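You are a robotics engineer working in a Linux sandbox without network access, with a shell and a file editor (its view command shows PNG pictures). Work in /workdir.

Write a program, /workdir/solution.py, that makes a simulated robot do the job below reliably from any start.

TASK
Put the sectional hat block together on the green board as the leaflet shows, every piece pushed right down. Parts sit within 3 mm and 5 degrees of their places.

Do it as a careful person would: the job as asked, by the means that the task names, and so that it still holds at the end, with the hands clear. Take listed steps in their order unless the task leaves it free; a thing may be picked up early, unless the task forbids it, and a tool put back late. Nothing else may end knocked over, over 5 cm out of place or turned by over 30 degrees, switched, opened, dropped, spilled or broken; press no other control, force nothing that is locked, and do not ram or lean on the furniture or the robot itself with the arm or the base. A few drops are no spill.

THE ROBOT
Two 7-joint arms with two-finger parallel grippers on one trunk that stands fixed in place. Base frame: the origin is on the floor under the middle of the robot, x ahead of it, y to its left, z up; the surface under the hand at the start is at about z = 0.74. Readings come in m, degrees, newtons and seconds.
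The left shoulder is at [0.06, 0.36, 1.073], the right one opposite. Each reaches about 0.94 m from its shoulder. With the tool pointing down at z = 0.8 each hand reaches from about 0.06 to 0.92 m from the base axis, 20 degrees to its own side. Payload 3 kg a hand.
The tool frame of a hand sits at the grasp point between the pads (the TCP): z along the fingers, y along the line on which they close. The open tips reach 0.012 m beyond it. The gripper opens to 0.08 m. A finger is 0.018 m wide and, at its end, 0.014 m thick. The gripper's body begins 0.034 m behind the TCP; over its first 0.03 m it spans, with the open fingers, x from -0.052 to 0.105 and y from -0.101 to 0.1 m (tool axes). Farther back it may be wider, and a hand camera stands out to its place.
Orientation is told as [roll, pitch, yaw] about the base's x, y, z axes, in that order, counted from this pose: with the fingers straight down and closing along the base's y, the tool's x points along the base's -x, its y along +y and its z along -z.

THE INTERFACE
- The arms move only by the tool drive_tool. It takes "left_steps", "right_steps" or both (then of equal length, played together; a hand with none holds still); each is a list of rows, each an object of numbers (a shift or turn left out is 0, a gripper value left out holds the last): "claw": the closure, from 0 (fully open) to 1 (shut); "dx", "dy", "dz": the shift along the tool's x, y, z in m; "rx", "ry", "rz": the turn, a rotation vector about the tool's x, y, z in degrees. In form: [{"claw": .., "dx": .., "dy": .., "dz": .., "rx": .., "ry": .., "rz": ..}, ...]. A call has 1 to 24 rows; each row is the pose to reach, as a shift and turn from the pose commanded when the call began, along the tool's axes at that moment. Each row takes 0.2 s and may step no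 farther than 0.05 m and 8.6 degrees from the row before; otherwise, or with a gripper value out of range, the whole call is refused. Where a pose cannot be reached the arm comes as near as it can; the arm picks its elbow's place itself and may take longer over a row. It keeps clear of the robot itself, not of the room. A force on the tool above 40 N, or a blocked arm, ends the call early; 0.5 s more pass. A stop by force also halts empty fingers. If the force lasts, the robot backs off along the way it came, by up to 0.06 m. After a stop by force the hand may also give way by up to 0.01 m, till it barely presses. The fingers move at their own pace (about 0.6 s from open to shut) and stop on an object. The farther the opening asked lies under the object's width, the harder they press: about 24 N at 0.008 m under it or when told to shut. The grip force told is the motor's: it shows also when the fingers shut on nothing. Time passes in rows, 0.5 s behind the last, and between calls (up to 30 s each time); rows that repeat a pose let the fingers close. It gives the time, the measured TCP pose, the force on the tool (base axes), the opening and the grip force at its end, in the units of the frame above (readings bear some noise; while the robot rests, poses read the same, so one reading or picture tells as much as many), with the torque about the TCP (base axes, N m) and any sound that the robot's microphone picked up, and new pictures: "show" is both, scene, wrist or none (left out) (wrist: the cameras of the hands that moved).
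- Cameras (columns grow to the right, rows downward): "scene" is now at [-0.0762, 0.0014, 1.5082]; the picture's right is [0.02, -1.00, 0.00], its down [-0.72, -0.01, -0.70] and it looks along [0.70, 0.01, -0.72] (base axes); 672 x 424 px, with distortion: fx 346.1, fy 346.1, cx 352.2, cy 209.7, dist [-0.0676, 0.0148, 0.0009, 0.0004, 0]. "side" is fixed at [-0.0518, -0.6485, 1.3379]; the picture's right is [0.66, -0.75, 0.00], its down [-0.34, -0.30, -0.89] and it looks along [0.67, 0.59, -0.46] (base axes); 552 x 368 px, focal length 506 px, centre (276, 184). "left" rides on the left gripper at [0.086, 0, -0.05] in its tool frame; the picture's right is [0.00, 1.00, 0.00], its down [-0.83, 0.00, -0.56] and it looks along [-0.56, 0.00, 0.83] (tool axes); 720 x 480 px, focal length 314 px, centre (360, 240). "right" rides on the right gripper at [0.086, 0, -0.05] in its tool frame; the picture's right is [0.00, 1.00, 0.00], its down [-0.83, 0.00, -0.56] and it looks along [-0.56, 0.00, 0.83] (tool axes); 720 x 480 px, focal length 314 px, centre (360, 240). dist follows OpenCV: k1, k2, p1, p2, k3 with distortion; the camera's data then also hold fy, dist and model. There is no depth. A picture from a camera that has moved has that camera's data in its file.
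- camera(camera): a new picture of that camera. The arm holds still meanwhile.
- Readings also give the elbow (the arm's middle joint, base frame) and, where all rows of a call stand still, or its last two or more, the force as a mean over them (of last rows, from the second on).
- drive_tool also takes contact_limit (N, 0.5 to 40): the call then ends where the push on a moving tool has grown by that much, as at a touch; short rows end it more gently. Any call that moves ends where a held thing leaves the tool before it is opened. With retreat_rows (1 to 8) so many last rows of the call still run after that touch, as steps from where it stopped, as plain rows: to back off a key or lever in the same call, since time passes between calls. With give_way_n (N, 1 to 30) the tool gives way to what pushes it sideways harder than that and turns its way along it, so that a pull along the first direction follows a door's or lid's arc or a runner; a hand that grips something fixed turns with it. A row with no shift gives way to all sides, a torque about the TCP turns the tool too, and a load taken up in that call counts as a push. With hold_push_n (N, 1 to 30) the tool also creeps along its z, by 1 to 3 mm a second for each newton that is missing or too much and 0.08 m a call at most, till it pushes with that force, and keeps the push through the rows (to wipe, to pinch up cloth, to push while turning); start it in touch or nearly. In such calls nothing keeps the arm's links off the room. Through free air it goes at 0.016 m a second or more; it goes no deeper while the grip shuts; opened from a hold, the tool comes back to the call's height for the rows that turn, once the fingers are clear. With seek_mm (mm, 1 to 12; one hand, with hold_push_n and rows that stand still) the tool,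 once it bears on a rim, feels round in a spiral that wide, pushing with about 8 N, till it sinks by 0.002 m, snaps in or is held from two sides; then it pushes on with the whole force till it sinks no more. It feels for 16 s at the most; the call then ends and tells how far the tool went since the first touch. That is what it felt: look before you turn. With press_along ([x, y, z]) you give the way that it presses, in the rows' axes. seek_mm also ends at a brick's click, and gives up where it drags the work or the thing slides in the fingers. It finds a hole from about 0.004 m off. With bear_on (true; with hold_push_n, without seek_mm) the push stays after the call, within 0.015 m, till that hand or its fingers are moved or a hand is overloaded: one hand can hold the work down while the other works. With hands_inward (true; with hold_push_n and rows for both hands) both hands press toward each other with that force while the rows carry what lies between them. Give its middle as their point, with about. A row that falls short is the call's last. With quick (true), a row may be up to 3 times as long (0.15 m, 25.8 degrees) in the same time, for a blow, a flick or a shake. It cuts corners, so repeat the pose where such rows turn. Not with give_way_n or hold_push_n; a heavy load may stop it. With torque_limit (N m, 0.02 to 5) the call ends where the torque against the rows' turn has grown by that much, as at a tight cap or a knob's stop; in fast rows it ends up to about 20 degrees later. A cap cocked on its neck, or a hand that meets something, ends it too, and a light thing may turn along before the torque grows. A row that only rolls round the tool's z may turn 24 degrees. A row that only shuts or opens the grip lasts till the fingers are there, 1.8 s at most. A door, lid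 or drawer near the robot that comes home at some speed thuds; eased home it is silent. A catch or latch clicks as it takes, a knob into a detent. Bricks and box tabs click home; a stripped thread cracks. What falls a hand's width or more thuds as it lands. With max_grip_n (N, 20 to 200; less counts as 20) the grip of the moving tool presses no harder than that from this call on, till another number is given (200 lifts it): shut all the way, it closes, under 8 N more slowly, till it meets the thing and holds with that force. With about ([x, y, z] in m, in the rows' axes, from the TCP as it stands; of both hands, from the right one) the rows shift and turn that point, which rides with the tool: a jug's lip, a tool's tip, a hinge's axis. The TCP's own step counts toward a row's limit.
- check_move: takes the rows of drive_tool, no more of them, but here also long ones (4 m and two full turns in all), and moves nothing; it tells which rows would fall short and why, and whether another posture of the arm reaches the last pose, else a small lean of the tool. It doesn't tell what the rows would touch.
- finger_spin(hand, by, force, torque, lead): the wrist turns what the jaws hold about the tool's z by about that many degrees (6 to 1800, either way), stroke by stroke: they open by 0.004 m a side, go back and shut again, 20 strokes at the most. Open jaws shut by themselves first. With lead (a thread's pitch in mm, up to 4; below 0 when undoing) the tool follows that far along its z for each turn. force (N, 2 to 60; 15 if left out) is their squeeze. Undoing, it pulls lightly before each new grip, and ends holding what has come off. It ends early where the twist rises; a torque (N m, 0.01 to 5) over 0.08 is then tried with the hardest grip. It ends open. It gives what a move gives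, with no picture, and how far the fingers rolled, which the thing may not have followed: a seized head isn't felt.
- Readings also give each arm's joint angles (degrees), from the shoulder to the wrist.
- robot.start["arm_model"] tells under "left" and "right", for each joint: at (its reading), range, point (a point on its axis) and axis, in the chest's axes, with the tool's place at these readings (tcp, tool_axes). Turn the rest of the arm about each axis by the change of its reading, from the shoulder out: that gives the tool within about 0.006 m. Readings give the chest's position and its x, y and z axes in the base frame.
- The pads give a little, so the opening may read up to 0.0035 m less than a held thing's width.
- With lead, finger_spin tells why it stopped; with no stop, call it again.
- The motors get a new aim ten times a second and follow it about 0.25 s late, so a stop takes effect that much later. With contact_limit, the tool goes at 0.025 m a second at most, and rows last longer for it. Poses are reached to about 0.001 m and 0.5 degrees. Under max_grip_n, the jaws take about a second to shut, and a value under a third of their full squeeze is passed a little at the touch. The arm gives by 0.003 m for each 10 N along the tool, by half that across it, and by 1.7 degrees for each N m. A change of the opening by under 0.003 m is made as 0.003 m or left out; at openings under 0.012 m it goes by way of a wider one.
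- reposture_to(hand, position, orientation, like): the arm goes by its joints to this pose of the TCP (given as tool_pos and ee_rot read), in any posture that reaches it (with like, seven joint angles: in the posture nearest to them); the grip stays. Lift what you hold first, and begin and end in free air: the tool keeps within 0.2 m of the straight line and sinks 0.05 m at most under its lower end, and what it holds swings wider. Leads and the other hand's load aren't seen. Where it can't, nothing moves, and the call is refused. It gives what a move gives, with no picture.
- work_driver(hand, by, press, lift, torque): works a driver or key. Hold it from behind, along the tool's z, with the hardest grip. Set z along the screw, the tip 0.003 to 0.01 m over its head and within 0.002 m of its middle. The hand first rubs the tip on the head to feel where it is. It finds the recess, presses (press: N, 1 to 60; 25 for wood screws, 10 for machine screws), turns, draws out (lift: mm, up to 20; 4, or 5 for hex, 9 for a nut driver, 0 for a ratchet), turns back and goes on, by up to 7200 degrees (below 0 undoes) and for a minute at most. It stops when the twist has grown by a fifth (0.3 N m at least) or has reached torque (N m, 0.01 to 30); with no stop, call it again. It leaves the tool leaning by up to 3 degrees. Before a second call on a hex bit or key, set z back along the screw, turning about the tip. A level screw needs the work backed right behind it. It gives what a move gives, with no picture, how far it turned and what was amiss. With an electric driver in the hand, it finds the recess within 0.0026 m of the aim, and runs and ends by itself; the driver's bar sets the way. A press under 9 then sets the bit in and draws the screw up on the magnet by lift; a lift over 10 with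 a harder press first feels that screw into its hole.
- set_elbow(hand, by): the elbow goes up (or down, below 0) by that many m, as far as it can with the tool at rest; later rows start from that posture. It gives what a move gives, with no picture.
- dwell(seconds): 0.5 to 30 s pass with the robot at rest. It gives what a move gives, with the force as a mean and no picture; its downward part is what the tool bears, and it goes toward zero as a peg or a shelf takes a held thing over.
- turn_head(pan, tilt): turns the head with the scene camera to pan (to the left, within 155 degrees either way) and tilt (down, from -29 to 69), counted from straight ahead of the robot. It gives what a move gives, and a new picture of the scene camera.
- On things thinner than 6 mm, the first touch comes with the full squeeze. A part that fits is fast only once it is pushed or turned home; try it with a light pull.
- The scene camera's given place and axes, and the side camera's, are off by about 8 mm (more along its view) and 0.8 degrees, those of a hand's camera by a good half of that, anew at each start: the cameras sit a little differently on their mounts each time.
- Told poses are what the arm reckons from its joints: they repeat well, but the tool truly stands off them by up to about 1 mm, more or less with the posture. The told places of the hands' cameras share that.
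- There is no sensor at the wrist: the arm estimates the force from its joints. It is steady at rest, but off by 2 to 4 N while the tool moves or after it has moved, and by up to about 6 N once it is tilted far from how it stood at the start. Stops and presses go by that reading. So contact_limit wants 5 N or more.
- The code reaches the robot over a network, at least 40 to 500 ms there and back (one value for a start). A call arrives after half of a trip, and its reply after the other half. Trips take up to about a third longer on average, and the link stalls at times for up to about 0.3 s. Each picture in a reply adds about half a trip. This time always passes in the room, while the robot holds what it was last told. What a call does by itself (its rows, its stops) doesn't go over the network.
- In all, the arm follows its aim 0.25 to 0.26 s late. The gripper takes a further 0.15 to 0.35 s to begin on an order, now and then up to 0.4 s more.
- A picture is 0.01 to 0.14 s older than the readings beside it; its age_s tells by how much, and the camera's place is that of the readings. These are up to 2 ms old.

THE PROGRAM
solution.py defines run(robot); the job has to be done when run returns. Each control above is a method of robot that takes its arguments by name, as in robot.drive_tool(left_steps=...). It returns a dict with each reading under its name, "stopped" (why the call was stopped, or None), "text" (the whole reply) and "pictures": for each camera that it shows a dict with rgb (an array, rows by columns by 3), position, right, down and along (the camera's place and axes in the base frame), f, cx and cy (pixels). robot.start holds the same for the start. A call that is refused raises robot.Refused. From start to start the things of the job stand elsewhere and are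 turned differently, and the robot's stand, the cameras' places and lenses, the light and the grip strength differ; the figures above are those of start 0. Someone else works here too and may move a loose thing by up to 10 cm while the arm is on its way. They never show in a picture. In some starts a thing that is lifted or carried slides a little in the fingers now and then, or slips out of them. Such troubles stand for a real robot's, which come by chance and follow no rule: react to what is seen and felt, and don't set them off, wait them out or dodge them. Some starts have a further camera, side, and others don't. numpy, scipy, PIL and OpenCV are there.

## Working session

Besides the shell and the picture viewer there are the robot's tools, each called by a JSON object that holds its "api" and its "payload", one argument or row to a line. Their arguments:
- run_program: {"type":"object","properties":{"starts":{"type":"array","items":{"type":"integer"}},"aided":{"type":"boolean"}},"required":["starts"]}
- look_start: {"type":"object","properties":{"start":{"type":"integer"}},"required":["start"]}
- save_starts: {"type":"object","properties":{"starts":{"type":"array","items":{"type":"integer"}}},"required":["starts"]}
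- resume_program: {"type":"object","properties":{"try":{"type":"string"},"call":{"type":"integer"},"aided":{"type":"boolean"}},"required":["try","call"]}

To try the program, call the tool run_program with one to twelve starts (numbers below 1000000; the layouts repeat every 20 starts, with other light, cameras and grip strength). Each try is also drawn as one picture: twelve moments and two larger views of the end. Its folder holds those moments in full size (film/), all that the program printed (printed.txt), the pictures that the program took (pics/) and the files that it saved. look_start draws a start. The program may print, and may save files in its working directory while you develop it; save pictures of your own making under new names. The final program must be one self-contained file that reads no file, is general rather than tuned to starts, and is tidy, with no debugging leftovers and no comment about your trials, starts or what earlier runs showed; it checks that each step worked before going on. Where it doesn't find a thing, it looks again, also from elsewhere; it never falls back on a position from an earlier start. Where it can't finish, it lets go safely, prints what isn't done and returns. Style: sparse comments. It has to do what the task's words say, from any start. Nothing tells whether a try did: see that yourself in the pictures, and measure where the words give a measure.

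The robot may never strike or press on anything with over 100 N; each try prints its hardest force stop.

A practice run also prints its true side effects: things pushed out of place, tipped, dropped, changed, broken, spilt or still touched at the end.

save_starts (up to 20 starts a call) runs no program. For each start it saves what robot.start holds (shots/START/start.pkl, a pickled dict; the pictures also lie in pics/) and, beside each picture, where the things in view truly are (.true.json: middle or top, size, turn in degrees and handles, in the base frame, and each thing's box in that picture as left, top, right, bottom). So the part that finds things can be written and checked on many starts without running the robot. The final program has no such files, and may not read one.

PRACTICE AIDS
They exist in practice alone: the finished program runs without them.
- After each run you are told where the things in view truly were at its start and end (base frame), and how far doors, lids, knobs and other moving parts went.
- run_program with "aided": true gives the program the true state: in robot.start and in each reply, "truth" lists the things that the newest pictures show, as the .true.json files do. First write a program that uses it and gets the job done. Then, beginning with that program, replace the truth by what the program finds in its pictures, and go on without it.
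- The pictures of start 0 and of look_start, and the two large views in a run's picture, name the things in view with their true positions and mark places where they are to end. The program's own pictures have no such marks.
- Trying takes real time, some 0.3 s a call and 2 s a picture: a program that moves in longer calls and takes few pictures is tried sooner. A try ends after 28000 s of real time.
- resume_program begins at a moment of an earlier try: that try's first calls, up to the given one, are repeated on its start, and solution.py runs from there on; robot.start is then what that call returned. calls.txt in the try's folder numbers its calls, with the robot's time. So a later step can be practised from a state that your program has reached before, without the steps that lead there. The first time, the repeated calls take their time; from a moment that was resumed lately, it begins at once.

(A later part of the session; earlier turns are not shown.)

```bash
cd /workdir && cat src/a_geom.py src/b_shapes.py
```

```text
"""Builds the sectional hat block on its board with two arms and their hand cameras."""
from collections import namedtuple
from itertools import permutations, product

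import cv2
import numpy as np
from scipy.ndimage import gaussian_filter1d
from scipy.optimize import least_squares
from scipy.spatial import ConvexHull
from scipy.spatial.transform import Rotation

TABLE_Z = 0.74
BOARD_SIZE = (0.245, 0.27, 0.018)
CROWN_AXES = (0.074, 0.088)
BRIM_AXES = (0.117, 0.131)
CROWN_HEIGHT = 0.075
BRIM_HEIGHT = 0.024
TOOL_DOWN = np.diag([-1.0, 1.0, -1.0, 1.0])


# Rigid poses are 4 x 4 matrices; lengths are in m and angles in degrees.

def shift(x=0.0, y=0.0, z=0.0):
    pose = np.eye(4)
    pose[:3, 3] = x, y, z
    return pose


def turn(x=0.0, y=0.0, z=0.0):
    pose = np.eye(4)
    pose[:3, :3] = Rotation.from_rotvec([x, y, z], degrees=True).as_matrix()
    return pose


def twist(six):
    return shift(*six[:3]) @ turn(*six[3:])


def untwist(pose):
    return np.r_[pose[:3, 3], Rotation.from_matrix(pose[:3, :3]).as_rotvec(degrees=True)]


def inverse(pose):
    return np.linalg.inv(pose)


def stance(yaw=0.0, pitch=0.0, roll=0.0):
    """Tool orientation; a positive pitch raises the hand camera."""
    return turn(z=yaw) @ turn(y=pitch) @ turn(x=roll) @ TOOL_DOWN


def apply(pose, points):
    return np.asarray(points) @ pose[:3, :3].T + pose[:3, 3]


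def flat_pose(x, y, z, yaw):
    return shift(x, y, z) @ turn(z=yaw)


def yaw_of(pose):
    return np.degrees(np.arctan2(pose[1, 0] - pose[0, 1], pose[0, 0] + pose[1, 1]))


def tilt_of(pose):
    return np.degrees(np.arccos(np.clip(pose[2, 2], -1, 1)))


def is_near(pose, other, within, degrees):
    error = untwist(inverse(pose) @ other)
    return np.linalg.norm(error[:3]) < within and np.linalg.norm(error[3:]) < degrees


def polyline(stops, count):
    """Points along straight legs, about count of them in all, that include every stop but the first."""
    stops = np.array(stops, float)
    lengths = np.linalg.norm(np.diff(stops, axis=0), axis=1)
    step = max(lengths.sum() / (count - len(lengths)), 0.004)
    return [point for a, b, length in zip(stops, stops[1:], lengths)
            for point in np.linspace(a, b, int(length / step) + 2)[1:]]


def wrap(angle, period=360.0):
    return (angle + period / 2) % period - period / 2


def unit(vectors):
    return vectors / (np.linalg.norm(vectors, axis=-1, keepdims=True) + 1e-12)


def dots(a, b):
    return (a * b).sum(-1)


def box_corners(xs, ys, zs):
    return np.array(list(product(xs, ys, zs)), float)


def hull_planes(points):
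    return np.unique(ConvexHull(points).equations.round(5), axis=0)


# A place to grip from above: its point, the direction of closing and the reach of the tips.
Pinch = namedtuple("Pinch", "x y angle width depth cost")


class Shape:
    """A kind of piece, as a stack of outlines. Its x points outward from the board's middle,
    and its origin lies under the middle of its bounding box."""

    def __init__(self, name, rings, wood, seats, pinches, drop, inward=0.0, holes=(), parts=None):
        rings = np.array(rings, float)
        self.name, self.wood, self.seats, self.drop, self.inward = name, wood, seats, drop, inward
        self.radius = (rings[..., 0].max() + rings[..., 0].min()) / 2
        self.rings = rings - [self.radius, 0, 0]
        self.corners = self.rings.reshape(-1, 3)
        self.height = self.corners[:, 2].max()
        self.solids = [hull_planes(self.rings[:, part].reshape(-1, 3)) for part in parts or [slice(None)]]
        self.holes = [(x - self.radius, y) for x, y in holes]
        self.points, self.tangents, self.faces = self.sample_edges()
        self.grasps, self.widths, self.costs = map(np.array, zip(*self.list_grasps(pinches)))

    def list_grasps(self, pinches):
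        """Tool poses in the piece's frame, each with the width gripped and a cost."""
        for pinch, flip, pitch in product(pinches, (-90, 90), range(-36, 37, 6)):
            tool = stance(pinch.angle + flip, pitch)
            along, across = tool[:3, 2], tool[:3, 0]
            tip = [pinch.x - self.radius, pinch.y, self.height - pinch.depth + 0.009 * abs(across[2])]
            tcp = tip - 0.012 * along + min(pinch.depth / 2, 0.01) * along * [1, 1, 0]
            yield shift(*tcp) @ tool, pinch.width, pinch.cost + (pitch / 18) ** 2

    def sample_edges(self, spacing=0.003):
        """Points along all edges, with the edge's direction and the normals of its two faces."""
        ring, ahead = self.rings, np.roll(self.rings, -1, 1)
        walls = unit(np.cross(ahead[1:] - ring[:-1], ring[1:] - ahead[:-1]))
        cap = np.tile([0.0, 0.0, 1.0], (1, ring.shape[1], 1))
        faces = np.concatenate([-cap, walls, cap])
        groups = [(ring, ahead, faces[:-1], faces[1:]), (ring[:-1], ring[1:], walls, np.roll(walls, 1, 1))]
        samples = []
        for group in groups:
            for a, b, first, second in zip(*(g.reshape(-1, 3) for g in group)):
                count = max(1, int(np.linalg.norm(b - a) / spacing))
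                samples += [(a + (b - a) * (i + 0.5) / count, unit(b - a), first, second) for i in range(count)]
        for (x, y), t in product(self.holes, np.linspace(0, 2 * np.pi, 12, endpoint=False)):
            out = np.array([np.cos(t), np.sin(t), 0])
            samples.append(([x, y, self.height] + HOLE_RADIUS * out, np.cross(out, [0, 0, 1]), [0, 0, 1], -out))
        samples = np.array(samples, float)
        return samples[:, 0], samples[:, 1], samples[:, 2:]

    def visible(self, eye):
        """Indices of the edge points that an eye (in the piece's frame) sees, and which are on the outline."""
        facing = dots((eye - self.points)[:, None], self.faces) > 0
        outline = facing[:, 0] != facing[:, 1]
        index = np.nonzero(outline | (facing.all(1) & (dots(self.faces[:, 0], self.faces[:, 1]) < 0.55)))[0]
        if len(self.solids) > 1:
            outside = self.points[index] + 0.002 * self.faces[index].sum(1)
            index = index[~hidden(eye, outside, [(planes, np.eye(4)) for planes in self.solids])]
        return index, outline[index]


def brim_rings(inner, outer, half_angle, bevel=0.0):
    def wall(axes, inset, side):
        end = half_angle - inset / np.mean(axes)
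        points = arc(*np.subtract(axes, side * inset), end - bevel / np.mean(axes), 13)
        first, last = arc(*np.subtract(axes, side * (inset + bevel)), end, 2)
        return ([first, *points, last] if bevel else points)[::side]

    levels = [(0, bevel), (bevel, 0), (BRIM_HEIGHT - bevel, 0), (BRIM_HEIGHT, bevel)][::1 if bevel else 3]
    return [[(x, y, z) for x, y in wall(outer, inset, 1) + wall(inner, inset, -1)] for z, inset in levels]


def brim_parts(count):
    """Splits a curved outline with count points on each wall into four nearly convex parts."""
    cuts = np.linspace(0, count - 1, 5).round().astype(int)
    return [np.r_[a:b + 1, 2 * count - 1 - b:2 * count - a] for a, b in zip(cuts, cuts[1:])]


def crown_rings(axes, outline, shoulder=0.014):
    """Outlines of a cut from the crown, whose top edge is rounded; outline(a, b, z) gives one."""
    levels = [(0, 0)] + [(CROWN_HEIGHT - shoulder * (1 - np.sin(t)), shoulder * (1 - np.cos(t)))
                         for t in np.linspace(0, np.pi / 2, 5)]
    return [[(x, y, z) for x, y in outline(axes[0] - inset, axes[1] - inset, z)] for z, inset in levels]


def arc(a, b, half_angle, count):
    return [(a * np.cos(t), b * np.sin(t)) for t in np.linspace(-half_angle, half_angle, count)]


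def end_outline(a, b, _):
    return arc(a, b, np.arccos(0.03 / a), 17)


def side_outline(a, b, z):
    inner = 0.0185 + 0.006 * z / CROWN_HEIGHT
    return [(inner, -0.0229)] + arc(a, b, np.arcsin(0.0229 / b), 5) + [(inner, 0.0229)]


def slip_outline(a, b, _):
    return [(x, side * b * np.sqrt(1 - (x / a) ** 2))
            for x, side in ((0.0235, -1), (0.0295, -1), (0.0295, 1), (0.0235, 1))]


def wedge_rings():
    return [[(x, -y, z), (x, y, z), (-x, y, z), (-x, -y, z)]
            for x, y, z in ((0.018, 0.021, 0), (0.0183, 0.0228, 0.004), (0.024, 0.0228, CROWN_HEIGHT))]


def brim_pinches(a, b):
    return [Pinch(a * np.cos(t), b * np.sin(t), np.degrees(np.arctan2(a * np.sin(t), b * np.cos(t))),
                  0.041, depth, cost + (t * 0.08 / depth) ** 2)
            for t in np.linspace(-0.5, 0.5, 11) for depth, cost in ((0.02, 0), (0.015, 0.5), (0.011, 1.5))]


END_PINCHES = [Pinch(0.059, 0, 0, 0.058, depth, cost) for depth, cost in ((0.035, 0), (0.03, 0.3), (0.025, 1))]
SIDE_PINCHES = [Pinch(0.048, 0, 0, 0.052, depth, cost) for depth, cost in ((0.035, 0), (0.03, 0.3), (0.025, 1))]
SIDE_PINCHES += [Pinch(0.046, 0, 90, 0.0456, depth, 4) for depth in (0.025, 0.008)]
WEDGE_PINCHES = [Pinch(0, 0, 90, 0.0456, depth, 0) for depth in (0.03, 0.01)] + [Pinch(0, 0, 0, 0.047, 0.02, 3)]
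SLIP_PINCHES = [Pinch(0.0265, y, 0, 0.006, 0.011, 50 * abs(y)) for y in (-0.03, -0.015, 0, 0.015, 0.03)]

HOLE_RADIUS = 0.006
LONG_BRIM = Shape("long brim piece", brim_rings((0.076, 0.09), BRIM_AXES, 0.774, 0.0012), "light", (0, 180),
                  brim_pinches(0.0965, 0.1105), 0.013, 0.0, [(0.0885, -0.042), (0.0885, 0.042)], brim_parts(15))
SHORT_BRIM = Shape("short brim piece", brim_rings((0.09, 0.076), BRIM_AXES[::-1], 0.774), "dark", (-90, 90),
                   brim_pinches(0.1105, 0.0965), 0.013, 0.0, [(0.1015, -0.0365), (0.1015, 0.0365)], brim_parts(13))
END = Shape("crown end piece", crown_rings(CROWN_AXES[::-1], end_outline), "light", (90, -90), END_PINCHES, 0.006, 0.01)
SIDE = Shape("crown side piece", crown_rings(CROWN_AXES, side_outline), "light", (0, 180), SIDE_PINCHES, 0.0095, 0.003)
WEDGE = Shape("crown wedge", wedge_rings(), "dark", (0,), WEDGE_PINCHES, 0.013)
SLIP = Shape("sizing slip", crown_rings(CROWN_AXES[::-1], slip_outline), "red", (90, -90), SLIP_PINCHES, 0.014)
LEAFLET_ORDER = (LONG_BRIM, SHORT_BRIM, END, SIDE, WEDGE, SLIP)
PEGS = [(sx * x, sy * y, height) for sx, sy in product((-1, 1), repeat=2) for x, y, height in
        ((0.0885, 0.042, 0.02), (0.0365, 0.1015, 0.02), (0.028, 0.054, 0.015), (0.048, 0, 0.015))]


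class Piece:
    def __init__(self, shape, pose, seat=None):
        self.shape, self.pose, self.seat = shape, pose, seat

    def solids(self):
        return [(planes, self.pose) for planes in self.shape.solids]


def seat_pose(board, shape, seat):
    return board @ turn(z=seat) @ shift(shape.radius)
```

```bash
cd /workdir && cat src/c_view.py src/d_fit.py
```

```text
class View:
    """One picture with its camera; pose is the told one until a mount correction is put on."""

    def __init__(self, picture, mount=None, balance=1.0):
        self.rgb = (picture["rgb"] / balance).astype(np.float32)
        u, _, vt = np.linalg.svd(np.column_stack([picture[k] for k in ("right", "down", "along")]))
        self.told = shift(*picture["position"])
        self.told[:3, :3] = u @ vt
        self.pose = self.told if mount is None else self.told @ mount
        self.focal = np.array([picture["f"], picture.get("fy", picture["f"])])
        self.centre = np.array([picture["cx"], picture["cy"]]) - 0.5
        self.radial = picture.get("dist", (0.0, 0.0))[:2]
        self.tool = None
        self.solids = []

    def project(self, points, pose=None):
        pose = self.pose if pose is None else pose
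        local = (points - pose[:3, 3]) @ pose[:3, :3]
        ray = np.clip(local[..., :2] / np.maximum(local[..., 2:], 1e-3), -3, 3)
        r2 = (ray ** 2).sum(-1, keepdims=True)
        return ray * (1 + self.radial[0] * r2 + self.radial[1] * r2 ** 2) * self.focal + self.centre

    def sample(self, image, pixels):
        pixels = pixels.astype(np.float32)
        return cv2.remap(image, pixels[..., 0], pixels[..., 1], cv2.INTER_LINEAR, borderMode=cv2.BORDER_REPLICATE)

    def contains(self, pixels, margin=4):
        return ((pixels > margin) & (pixels < np.array(self.rgb.shape[1::-1]) - 1 - margin)).all(-1)

    def profiles(self, pixels, normals, steps):
        """Colours along each normal, averaged over a short stretch of the edge."""
        along = np.stack([normals[:, 1], -normals[:, 0]], 1)[:, None]
        line = pixels[:, None] + steps[None, :, None] * normals[:, None]
        return sum(self.sample(self.rgb, line + k * along) for k in (-1.5, 0, 1.5)) / 3


# The band of redness, log((R + 15) / (G + 15)) with the table as grey, that each wood shows at these levels of R.
RED_LEVELS = (0, 30, 60, 150, 200, 255)
TINTS = {"light": ((0, 0.12, 0.12, 0.1, 0.06, 0.03), (0.1, 0.33, 0.27, 0.23, 0.19, 0.14)),
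         "dark": ((0, 0.2, 0.2, 0.15, 0.11, 0.1), (0.1, 0.58, 0.5, 0.42, 0.35, 0.2)),
         "red": ((0, 0.4, 0.48, 0.42, 0.32, 0.25), (0.1, 1.0, 1.1, 0.9, 0.8, 0.7))}


def likeness(colours, wood):
    """How well colours fit a wood, from 0 to 1; near black nothing can be told."""
    red = colours[..., 0]
    tint = np.log((red + 15) / (colours[..., 1] + 15))
    low, high = (np.interp(red, RED_LEVELS, band) for band in TINTS[wood])
    fit = np.clip(0.5 + np.minimum(tint - low, high - tint) / 0.05, 0, 1)
    return 0.3 + (fit - 0.3) * np.clip(red / 30 - 0.2, 0, 1)


def plane_grid(low, high, z, step):
    xs, ys = (np.arange(low[i], high[i], step) for i in (0, 1))
    return np.stack(np.meshgrid(xs, ys, [z], indexing="ij"), -1)[:, :, 0]


def best_peaks(response, trust, steps, reach):
    """Per row, the place and clearness (0 to 1) of the best local peak, near and trusted ones preferred."""
    left, mid, right, trust = response[:, :-2], response[:, 1:-1], response[:, 2:], trust[:, 1:-1]
    away = np.abs(steps[1:-1]) / np.reshape(reach, (-1, 1))
    merit = np.where((mid > left) & (mid >= right) & (away <= 1), trust * mid / (3 + mid) * (1 - 0.6 * away ** 2), 0)
    best = np.arange(len(mid)), merit.argmax(1)
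    a, b, c = left[best], mid[best], right[best]
    fine = np.clip((a - c) / (2 * (a - 2 * b + c) - 1e-9), -0.5, 0.5)
    return steps[best[1] + 1] + fine * (steps[1] - steps[0]), (merit[best] > 0) * trust[best] * np.clip(b - 0.3, 0, 1)


def image_normals(view, points, tangents):
    pixels = view.project(points)
    along = unit(view.project(points + 1e-3 * tangents) - pixels)
    return pixels, np.stack([-along[:, 1], along[:, 0]], 1)


def board_lines():
    """Points and directions on the white outline that is painted on the board."""
    points, tangents = [], []
    t = np.linspace(0, 2 * np.pi, 120, endpoint=False)
    for a, b in (CROWN_AXES, BRIM_AXES):
        points.append(np.c_[a * np.cos(t), b * np.sin(t)])
        tangents.append(np.c_[-a * np.sin(t), b * np.cos(t)])
    strokes = [((-0.06, y), (0.06, y), 20) for y in (-0.03, -0.023, 0.023, 0.03)]
    strokes += [((x, -0.017), (x, 0.017), 8) for x in (-0.018, 0.018)]
    for corner in np.array(list(product((-1, 1), repeat=2))) / np.sqrt(2):
        strokes.append((corner * np.add(CROWN_AXES, 0.005), corner * np.add(BRIM_AXES, -0.005), 8))
    for start, end, count in strokes:
        points.append(np.linspace(start, end, count))
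        tangents.append(np.tile(np.subtract(end, start), (count, 1)))
    return tuple(np.pad(a, ((0, 0), (0, 1))) for a in (np.vstack(points), unit(np.vstack(tangents))))


LINE_POINTS, LINE_TANGENTS = board_lines()


def search_board(view, low, high, step=0.002):
    """Coarse pose of the board in one picture, and how well its white lines match there."""
    grid = plane_grid(np.subtract(low, 0.14), np.add(high, 0.14), TABLE_Z + BOARD_SIZE[2], step)
    pixels = view.project(grid)
    grey = np.log(view.sample(view.rgb.mean(2), pixels) + 20)
    ridge = cv2.morphologyEx(grey, cv2.MORPH_TOPHAT, np.ones((7, 7), np.uint8))
    ridge = cv2.GaussianBlur(np.minimum(ridge, 0.4) * view.contains(pixels), (0, 0), 1.0)
    ridge += np.random.default_rng(0).normal(0, 0.01, ridge.shape).astype(np.float32)
    half = int(0.14 / step)
    best = (-1.0, None)
    for yaw in range(-90, 90, 4):
        stencil = np.zeros((2 * half + 1,) * 2, np.float32)
        cells = (apply(turn(z=yaw), LINE_POINTS)[:, :2] / step).round().astype(int) + half
        stencil[cells[:, 0], cells[:, 1]] = 1
        match = cv2.matchTemplate(ridge, cv2.GaussianBlur(stencil, (0, 0), 1.5), cv2.TM_CCOEFF_NORMED)
        _, score, _, (j, i) = cv2.minMaxLoc(match)
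        if score > best[0]:
            best = (score, flat_pose(*grid[i + half, j + half], yaw))
    return best


def hidden(eye, points, solids):
    """Which points have one of the convex solids (planes, pose) between them and the eye."""
    blocked = np.zeros(len(points), bool)
    for planes, pose in solids:
        back = inverse(pose)
        start, ends = apply(back, eye), apply(back, points)
        gap = planes[:, :3] @ start + planes[:, 3]
        rate = (ends - start) @ planes[:, :3].T
        cut = -gap / np.where(np.abs(rate) < 1e-9, 1e-9, rate)
        enter = np.where(rate < 0, cut, 0).max(1)
        leave = np.where(rate >= 0, cut, 1).min(1)
        blocked |= enter < leave - 0.002 / np.linalg.norm(ends - start, axis=1)
    return blocked


# Model points with the pixels and normals at which they were found, how clearly, and the search width.
Match = namedtuple("Match", "points pixels normals strength width")


def match_marks(view, pose, points, tangents, reach, solids, respond):
    """Searches across each point's line, within reach (m), for the best peak of a response."""
    eye, world = view.pose[:3, 3], apply(pose, points)
    pixels, normals = image_normals(view, world, tangents @ pose[:3, :3].T)
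    seen = np.nonzero(view.contains(pixels))[0]
    seen = seen[~hidden(eye, world[seen], [*solids, *view.solids])]
    if len(seen) < 5:
        return []
    pixels, normals = pixels[seen], normals[seen]
    width = np.clip(reach * view.focal[0] / np.linalg.norm(world[seen] - eye, axis=1), 1.5, 25)
    steps = np.arange(-width.max() - 6, width.max() + 6, 0.5)
    offset, strength = best_peaks(*respond(view.profiles(pixels, normals, steps), seen), steps, width)
    return [Match(points[seen], pixels + offset[:, None] * normals, normals, strength, width)]


def ridge_response(colours, _):
    ridge = -150 * gaussian_filter1d(np.log(colours.mean(2) + 30), 3.2, axis=1, order=2)
    return np.maximum(ridge, 0), np.ones_like(ridge)


def match_piece(view, shape, pose, reach, solids):
    eye = apply(inverse(pose), view.pose[:3, 3])
    index, outline = shape.visible(eye)
    points, tangents = shape.points[index], shape.tangents[index]
    # Directions are chosen so that the image normals point out of the piece.
    tangents = tangents * np.sign(dots(np.cross(points - eye, tangents), shape.faces[index].sum(1)) + 1e-12)[:, None]

    def respond(colours, seen):
        slope = gaussian_filter1d(colours, 2.0, axis=1, order=1)
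        tint = slope - slope.mean(2, keepdims=True)
        edge = 50 * np.sqrt(slope.mean(2) ** 2 + 2 * (tint ** 2).sum(2)) / (colours.mean((1, 2))[:, None] + 25)
        wood = likeness(colours, shape.wood)
        inside, outside = np.roll(wood, 4, axis=1), np.roll(wood, -4, axis=1)
        return edge, (0.15 + 0.85 * inside) * np.where(outline[seen, None], 1 - 0.4 * outside, 0.3 + 0.7 * outside)

    return match_marks(view, pose, points, tangents, reach, solids, respond)


def match_board(view, board, reach, seated=(), solids=()):
    """Finds the white lines and the edges of the seated pieces; all points are in the board's frame."""
    placed = [Piece(p.shape, seat_pose(board, p.shape, p.seat)) for p in seated]
    solids = [*solids, *(solid for piece in placed for solid in piece.solids())]
    widened = [(planes - [0, 0, 0, 0.003], pose) for planes, pose in solids]
    matches = match_marks(view, board, LINE_POINTS, LINE_TANGENTS, reach, widened, ridge_response)
    for piece in placed:
        matches += [match._replace(points=apply(inverse(board) @ piece.pose, match.points))
                    for match in match_piece(view, piece.shape, piece.pose, reach, solids)]
    return matches


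WT = 30


def pose_rows(view, pose, points, normals):
    """How far points move along their image normals per unit of twist in the pose's frame."""
    world = apply(pose, points)
    base = view.project(world)
    slope = np.stack([dots(view.project(world + 1e-5 * pose[:3, i]) - base, normals) for i in range(3)], 1) / 1e-5
    return np.c_[slope, np.cross(points, slope) * np.pi / 180]


def fit(matcher, pose, views, spread, reaches):
    """Draws a pose onto the marks found in the views; spread says how free its six components are.
    Returns the pose and the share of the marks that the pictures bear out."""
    prior, spread, support = pose, np.asarray(spread, float), 0.0
    for reach in reaches:
        found = [(view, match) for view in views for match in matcher(view, pose, reach)]
        if not found:
            return pose, 0.0
        strength, width = (np.concatenate([match[k] for _, match in found]) for k in (3, 4))
        rows = np.vstack([pose_rows(view, pose, m.points, m.normals) for view, m in found]) * spread
        for _ in range(4):
            errors = np.concatenate([dots(view.project(apply(pose, m.points)) - m.pixels, m.normals) for view, m in found])
            weights = WT * len(views) / len(errors) * strength / (1 + (errors / np.maximum(0.25 * width, 0.5)) ** 2)
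            pull = rows.T @ (weights * errors) + untwist(inverse(prior) @ pose) / spread
            pose = pose @ twist(-spread * np.linalg.solve(rows.T @ (rows * weights[:, None]) + np.eye(6), pull))
        support = np.mean(strength * np.exp(-0.5 * errors ** 2))
    return pose, support


def fit_piece(shape, pose, views, spread, reaches, solids=(), frame=None):
    """Fits a piece; spread is meant in the given frame, else in the piece's own."""
    frame = pose if frame is None else frame
    offset = inverse(frame) @ pose

    def matcher(view, at, reach):
        return [match._replace(points=apply(offset, match.points))
                for match in match_piece(view, shape, at @ offset, reach, solids)]

    frame, support = fit(matcher, frame, views, spread, reaches)
    return frame @ offset, support


def fit_board(board, views, spread, reaches, seated=(), solids=()):
    return fit(lambda view, at, reach: match_board(view, at, reach, seated, solids), board, views, spread, reaches)


def calibrate(views, board):
    """Fits the camera's mount and the board's pose to several pictures of the empty board."""
    found = []
    for view in views:
        _, seen = search_board(view, board[:2, 3] - 0.035, board[:2, 3] + 0.035)
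        seen = seen @ turn(z=180 * round((yaw_of(board) - yaw_of(seen)) / 180))
        seen, _ = fit_board(seen, [view], [0.01, 0.01, 0.01, 1, 1, 3], (0.006, 0.004, 0.002, 0.001))
        found += [(view, match) for match in match_board(view, seen, 0.001)]
    prior = np.r_[np.zeros(6), board[:2, 3], TABLE_Z + BOARD_SIZE[2], yaw_of(board)]
    spread = np.r_[0.004, 0.004, 0.008, [0.5] * 3, 0.1, 0.1, 0.0007, 20.0]
    strength = np.concatenate([match.strength for _, match in found])

    def misfit(x):
        mount, pose = twist(x[:6]), flat_pose(*x[6:])
        return np.concatenate([dots(view.project(apply(pose, m.points), view.told @ mount) - m.pixels, m.normals)
                               for view, m in found])

    def cost(x, scale):
        error = misfit(x)
        return np.r_[0.2 * strength * error / np.sqrt(1 + np.abs(error) / scale), (x - prior) / spread]

    guess = prior
    for scale in (5.0, 0.7):
        guess = least_squares(cost, guess, args=(scale,), x_scale="jac").x
    return twist(guess[:6]), flat_pose(*guess[6:]), np.mean(strength * (np.abs(misfit(guess)) < 1.5))


def table_tint(views, board):
    """The colour of the table in front of the board, scaled to a green of 1."""
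    grid = apply(board, plane_grid((-0.25, -0.3), (-0.15, 0.3), -BOARD_SIZE[2], 0.005))
    colours = np.vstack([view.sample(view.rgb, view.project(grid))[view.contains(view.project(grid))] for view in views]) + 1
    return np.median(colours / colours[:, 1:2], 0) if len(colours) else 1.0
```

```bash
cd /workdir && cat src/f_arm.py src/g_plan.py
```

```text
class Trouble(Exception):
    """A step did not work out."""


def finger_corners(opening):
    """Convex parts of both fingers, in the tool frame."""
    parts = []
    for side in (-1, 1):
        inner = opening / 2
        pad = box_corners((-0.009, 0.009), side * (inner + np.array([0, 0.014])), (-0.008, 0.012))
        root = box_corners((-0.0105, 0.0105), side * (inner + np.array([0.006, 0.026])), (-0.034,))
        parts += [pad, np.vstack([pad[pad[:, 2] < 0], root])]
    return parts


def hand_outline():
    """Points on the hand, and for each how it moves along the tool's y as the fingers open."""
    body = []
    for box in (((-0.028, 0.028), (-0.104, 0.104), (-0.1, -0.032)), ((-0.054, -0.028), (-0.07, 0.07), (-0.09, -0.04)),
                ((0.03, 0.107), (-0.02, 0.02), (-0.085, -0.038)), ((-0.06, 0.06), (-0.06, 0.06), (-0.25, -0.1))):
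        spacing = 0.011 if box[2][1] > -0.05 else 0.04
        xs, ys = (np.linspace(a, b, int((b - a) / spacing) + 2) for a, b in box[:2])
        body += [box_corners(xs, ys, box[2][1:]), box_corners(box[0], ys[::2], np.linspace(*box[2], 4)[:-1])]
    finger = np.vstack([box_corners((-0.009, 0, 0.009), (0, 0.007, 0.014), (0.012,))] + [
        box_corners((-0.01, 0.01), (inner, outer), (z,))
        for inner, outer, z in ((0, 0.015, -0.002), (0.002, 0.018, -0.014), (0.004, 0.022, -0.024))])
    points = np.vstack(body + [finger, finger * [1, -1, 1]])
    spread = np.zeros(len(points))
    spread[-2 * len(finger):] = np.repeat([0.5, -0.5], len(finger))
    return points, spread[:, None] * [0, 1, 0]


HAND_POINTS, HAND_SPREAD = hand_outline()


def hand_points(opening):
    return HAND_POINTS + np.asarray(opening)[..., None, None] * HAND_SPREAD


class Arm:
    def __init__(self, robot, side):
        self.robot, self.side = robot, side
        self.sign = 1 if side == "left" else -1
        self.mount = np.eye(4)
        self.balance = 1.0
        self.board = None
        self.load = None
        self.read(robot.start)
        self.camera = inverse(self.pose) @ View(robot.start["pictures"][side]).told
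        self.shoulder = np.add(robot.start["chest position"], robot.start["arm_model"][side]["point"][0])
        self.rest = shift(0.36, 0.48 * self.sign, 1.02) @ stance()

    def read(self, reply):
        roll, pitch, yaw = reply[self.side + "_ee_rot"]
        self.pose = self.aim = shift(*reply[self.side + "_tool_pos"]) @ stance(yaw, pitch, roll)
        self.force = np.array(reply[self.side + "_force"])
        self.opening = reply[self.side + "_opening"]
        self.joints = reply[self.side + "_joint angles"]
        self.reply = reply

    def strain(self, poses):
        """A cost that grows as the arm nears its full stretch or the end of its last joint."""
        axis = poses[..., :3, 2]
        back = self.shoulder - poses[..., :3, 3] + 0.207 * axis
        toward = unit(back - dots(back, axis)[..., None] * axis)
        stretch = np.linalg.norm(back - 0.088 * toward, axis=-1)
        spin = np.degrees(np.arctan2(dots(toward, poses[..., :3, 1]), dots(toward, poses[..., :3, 0])))
        spin = np.abs(wrap(spin + 45 * self.sign))
        cost = (np.maximum(stretch - 0.685, 0) / 0.012) ** 2 + (np.maximum(spin - 120, 0) / 16) ** 2
        return np.where((stretch < 0.713) & (stretch > 0.17) & (spin < 152), cost, np.inf)

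    def angles(self, pose):
        """Yaw, pitch and roll, with the yaw on the branch that the last joint can reach."""
        roll, pitch, yaw = Rotation.from_matrix((pose @ TOOL_DOWN)[:3, :3]).as_euler("xyz", degrees=True)
        x, y = pose[:2, 3] - self.shoulder[:2]
        middle = np.degrees(np.arctan2(y, x)) - 45 * self.sign
        return np.array([middle + wrap(yaw - middle), pitch, roll])

    def drive(self, poses, opening=None, **options):
        """Plays the poses as rows; tells whether they ran through without a stop."""
        for first in range(0, len(poses), 24):
            batch, back = poses[first:first + 24], inverse(self.aim)
            rows = [dict(zip(("dx", "dy", "dz", "rx", "ry", "rz"), untwist(back @ p).tolist())) for p in batch]
            if opening is not None:
                for row in rows:
                    row["claw"] = float(np.clip(1 - opening / 0.08, 0, 1))
            self.read(self.robot.drive_tool(**{self.side + "_steps": rows}, **options))
            if self.load and self.opening < min(0.003, self.load.width / 2):
                name, self.load = self.load.piece.shape.name, None
                raise Trouble(f"the {name} slipped out of the fingers")
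            if self.reply["stopped"] or not self.is_at(batch[-1]):
                break
            if self.is_at(batch[-1], 0.002, 1.0):
                self.aim = batch[-1] @ twist(0.3 * untwist(inverse(batch[-1]) @ self.pose))
        return not self.reply["stopped"]

    def line(self, start, goal, step):
        """Poses on the straight way to the goal, with a soft beginning and end."""
        first, last = (np.r_[p[:3, 3], self.angles(p)] for p in (start, goal))
        change = last - first
        count = int(max(np.linalg.norm(change[:3]) / step, np.linalg.norm(change[3:]) / 7)) + 1
        shares = np.r_[0.4, np.arange(1, count), count - 0.4, count] / count if count > 2 else np.arange(count) + 1.0
        return [shift(*x[:3]) @ stance(*x[3:]) for x in first + shares[:, None] / shares[-1] * change]

    def is_at(self, goal, within=0.005, degrees=2.0):
        return is_near(self.pose, goal, within, degrees)

    def move(self, goal, step=0.03, opening=None, **options):
        """Goes straight to the goal; tells whether it arrived."""
        for _ in range(3):
            if not self.drive(self.line(self.aim, goal, step), opening, **options):
                return False
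            if self.is_at(goal):
                return True
        return False

    def go(self, goal, step=0.03, opening=None, **options):
        if not self.move(goal, step, opening, **options):
            raise Trouble(f"the {self.side} hand did not get through: {self.reply['stopped'] or 'out of reach'}")

    def lift_elbow(self):
        """Long moves let the elbow wander sideways; this brings it back up."""
        x, y, _ = unit((self.pose[:3, 3] - 0.207 * self.pose[:3, 2] - self.shoulder) * [1, 1, 0])
        if abs(np.dot(self.reply[self.side + "_elbow"] - self.shoulder, [-y, x, 0])) > 0.06:
            self.read(self.robot.set_elbow(hand=self.side, by=0.3))

    def is_twisted(self):
        return abs(self.joints[2]) > 55

    def park(self, relief):
        """Goes to the resting place and takes the arm's natural posture there."""
        if not self.is_at(self.rest, 0.02, 10):
            try:
                self.travel(relief, self.rest)
            except Trouble:
                if self.pose[2, 3] < 0.9:
                    raise
        if abs(self.joints[2]) > 20 or not self.is_at(self.rest, 0.02, 10):
            self.read(self.robot.reposture_to(hand=self.side, position=self.rest[:3, 3].tolist(), orientation=[0, 0, 0],
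                                              like=[-20, -40, 0, 160, 0, 65, -20]))

    def rise(self, height):
        self.go(shift(z=height) @ self.aim, 0.015)

    def grip(self, opening):
        self.drive([self.aim] * 2, opening)

    def look(self):
        view = View(self.robot.camera(camera=self.side)["pictures"][self.side], self.mount, self.balance)
        view.tool = view.told @ inverse(self.camera)
        for corners in finger_corners(self.opening):
            grown = corners + 0.0015 * np.sign(corners - corners.mean(0))
            view.solids.append((hull_planes(grown), view.tool))
        return view

    def viewpoint(self, relief, target, distance, yaw, pitch):
        """A free and reachable tool pose, near the wished yaw and pitch, that looks at the target."""
        sight = np.array([-np.sin(np.radians(22)), 0, np.cos(np.radians(22))])
        offsets = np.array(list(product(range(-180, 180, 15), range(-30, 31, 10), (0, 0.05, 0.1))))
        poses = np.array([shift(*target) @ stance(yaw + a, pitch + b)
                          @ shift(*(-(distance + c) * sight - self.camera[:3, 3])) for a, b, c in offsets])
        cost = ((offsets / [30, 12, 0.04]) ** 2).sum(1) + self.strain(poses)
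        cost[relief.clearance(poses, hand_points(0.08)) < 0.012] = np.inf
        return poses[cost.argmin()] if np.isfinite(cost.min()) else None

    def travel(self, relief, goal, opening=None):
        """Goes up as far as it must, across and down, by the lowest way that is free."""
        points = hand_points(0.08 if opening else self.opening)
        if self.load:
            points = np.vstack([points, apply(self.load.held, self.load.piece.shape.points)])
        ways = []
        for pull in (0, 0.05, 0.1, 0.2):
            stops = [self.pose.copy(), goal.copy()]
            if pull:
                stops[1:1] = [shift(x=-pull) @ self.pose, shift(x=-pull) @ goal]
            poses = np.array([self.pose] + [p for a, b in zip(stops, stops[1:]) for p in self.line(a, b, 0.01)])
            level = (poses[:, 2, 3] - relief.clearance(poses, points)).max() + 0.01
            for pose in (*stops, *poses):
                pose[2, 3] = max(pose[2, 3], level)
            blocked = np.isinf(self.strain(poses[1:])).mean()
            ways.append((max(level - goal[2, 3], 0) + 0.3 * pull + blocked, stops))
        stops = min(ways, key=lambda way: way[0])[1]
        for k, stop in enumerate([*stops, goal]):
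            if not self.is_at(stop, 0.002, 1.0):
                self.go(stop, 0.03, opening if k else None)
                self.lift_elbow()


class Relief:
    """Heights of all that stands on the table, widened by a few millimetres."""
    CELL = 0.002
    GRID = plane_grid((0.0, -0.9), (1.2, 0.9), 0.0, CELL)

    def __init__(self, board, pieces=(), fixtures=()):
        ahead, aside, _ = np.moveaxis(self.GRID - board[:3, 3], -1, 0)
        # The leaflets stand behind the board: the left one leans back, the right one forward.
        foot = 0.156 - 0.1 * np.maximum(aside - 0.15, 0)
        rise = np.where((aside < -0.05) & (ahead > 0.19), 1.0, 2 * (ahead - foot))
        self.heights = (TABLE_Z + np.clip(rise, 0, 0.27)).astype(np.float32)
        length, width, thickness = BOARD_SIZE
        blocks = [(box_corners((-length / 2, length / 2), (-width / 2, width / 2), (-thickness, 0)), board)]
        blocks += [(box_corners((x - 0.004, x + 0.004), (y - 0.004, y + 0.004), (0, z)), board) for x, y, z in PEGS]
        for corners, pose in (*blocks, *fixtures):
            self.add(corners, [hull_planes(corners)], pose)
        for piece in pieces:
            self.add(piece.shape.corners, piece.shape.solids, piece.pose)
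        self.heights = cv2.dilate(self.heights, cv2.getStructuringElement(cv2.MORPH_ELLIPSE, (5, 5)))

    def cells(self, points):
        index = ((points[..., :2] - self.GRID[0, 0, :2]) / self.CELL + 0.5).astype(int)
        return np.clip(index, 0, np.array(self.heights.shape) - 1)

    def add(self, corners, solids, pose):
        cells = self.cells(apply(pose, corners))
        window = tuple(slice(a, b + 1) for a, b in zip(cells.min(0), cells.max(0)))
        for planes in solids:
            planes = planes @ inverse(pose)
            slope = np.where(np.abs(planes[:, 2]) < 1e-6, 1e-6, planes[:, 2])
            cut = -(self.GRID[window] @ planes[:, :3].T + planes[:, 3]) / slope
            top, bottom = cut[..., slope > 0].min(-1), cut[..., slope < 0].max(-1)
            self.heights[window] = np.maximum(self.heights[window], np.where(top > bottom, top, 0))

    def clearance(self, poses, points):
        """How far each pose could sink before one of its points touches something."""
        world = points @ poses[..., :3, :3].swapaxes(-1, -2) + poses[..., None, :3, 3]
        cells = self.cells(world)
        return (world[..., 2] - self.heights[cells[..., 0], cells[..., 1]]).min(-1)


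# grasp indexes the shape's grasps; seat is None where the piece is only set down on the table.
Plan = namedtuple("Plan", "cost arm piece grasp goal seat")
Load = namedtuple("Load", "piece held width")


def slip_way(goal, rock, early=0.012):
    """Poses in which a slip enters its gap edge first, which nudges the wedge to the middle, and then
    dips into the brim with one end (rock: 1 or -1) before the other. The table is in mm and degrees."""
    #       out  along  up  lean  rock
    table = [(7, 0, 81, 20, 0), (7, 0, 74.3, 20, 0), (0, 0, 71.8, 20, 0), (-0.5, 0, 69.5, 10, 0), (-0.4, 0, 66, 0, 0),
             (0, 0, 46, 0, 0), (0, -4, 30, 0, 7), (0, -4, 17, 0, 7), (0, 2, 17, 0, 7), (0, 2, 16, 0, 0),
             (0, 0, 1000 * early, 0, 0)]
    steps = [np.interp(np.linspace(0, 10, 31), range(11), column) for column in np.array(table).T]
    corner = shift(-0.003, 0.071 * rock)
    return [goal @ shift(out / 1000, rock * along / 1000, up / 1000) @ corner @ turn(-rock * dip, -lean) @ inverse(corner)
            for out, along, up, lean, dip in zip(*steps)]


def pick_costs(arm, relief, shape, pose):
    """What each grasp costs on a piece that stands at the pose."""
    tools = pose @ shape.grasps
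    cost = shape.costs + arm.strain(tools)
    usable = np.isfinite(cost)
    for shove, price in (((0, 0), np.inf), ((0.004, 0), 0.5), ((-0.004, 0), 0.5), ((0, 0.004), 0.5), ((0, -0.004), 0.5)):
        points = hand_points(shape.widths[usable] + 0.012) + (HAND_SPREAD[:, 1:2] == 0) * [*shove, 0]
        cost[usable] += np.where(relief.clearance(tools[usable], points) < 0.001, price, 0)
    return cost


def release_height(relief, tools, width):
    """How far above its place a piece has to be let go, for the hand to stay clear."""
    return np.maximum(0.001 - relief.clearance(tools, hand_points(width + 0.008)), 0)


def place_costs(arm, relief, shape, goal, drop):
    tools = goal @ shape.grasps
    cost = arm.strain(tools)
    if shape is SLIP:
        cost = np.min([arm.strain(np.array(slip_way(goal, rock))[::3, None] @ shape.grasps).max(0) for rock in (-1, 1)], 0)
    usable = np.isfinite(cost)
    early = release_height(relief, tools[usable], shape.widths[usable])
    cost[usable] += np.where(early > drop, np.inf, early / 0.005)
    return cost
```

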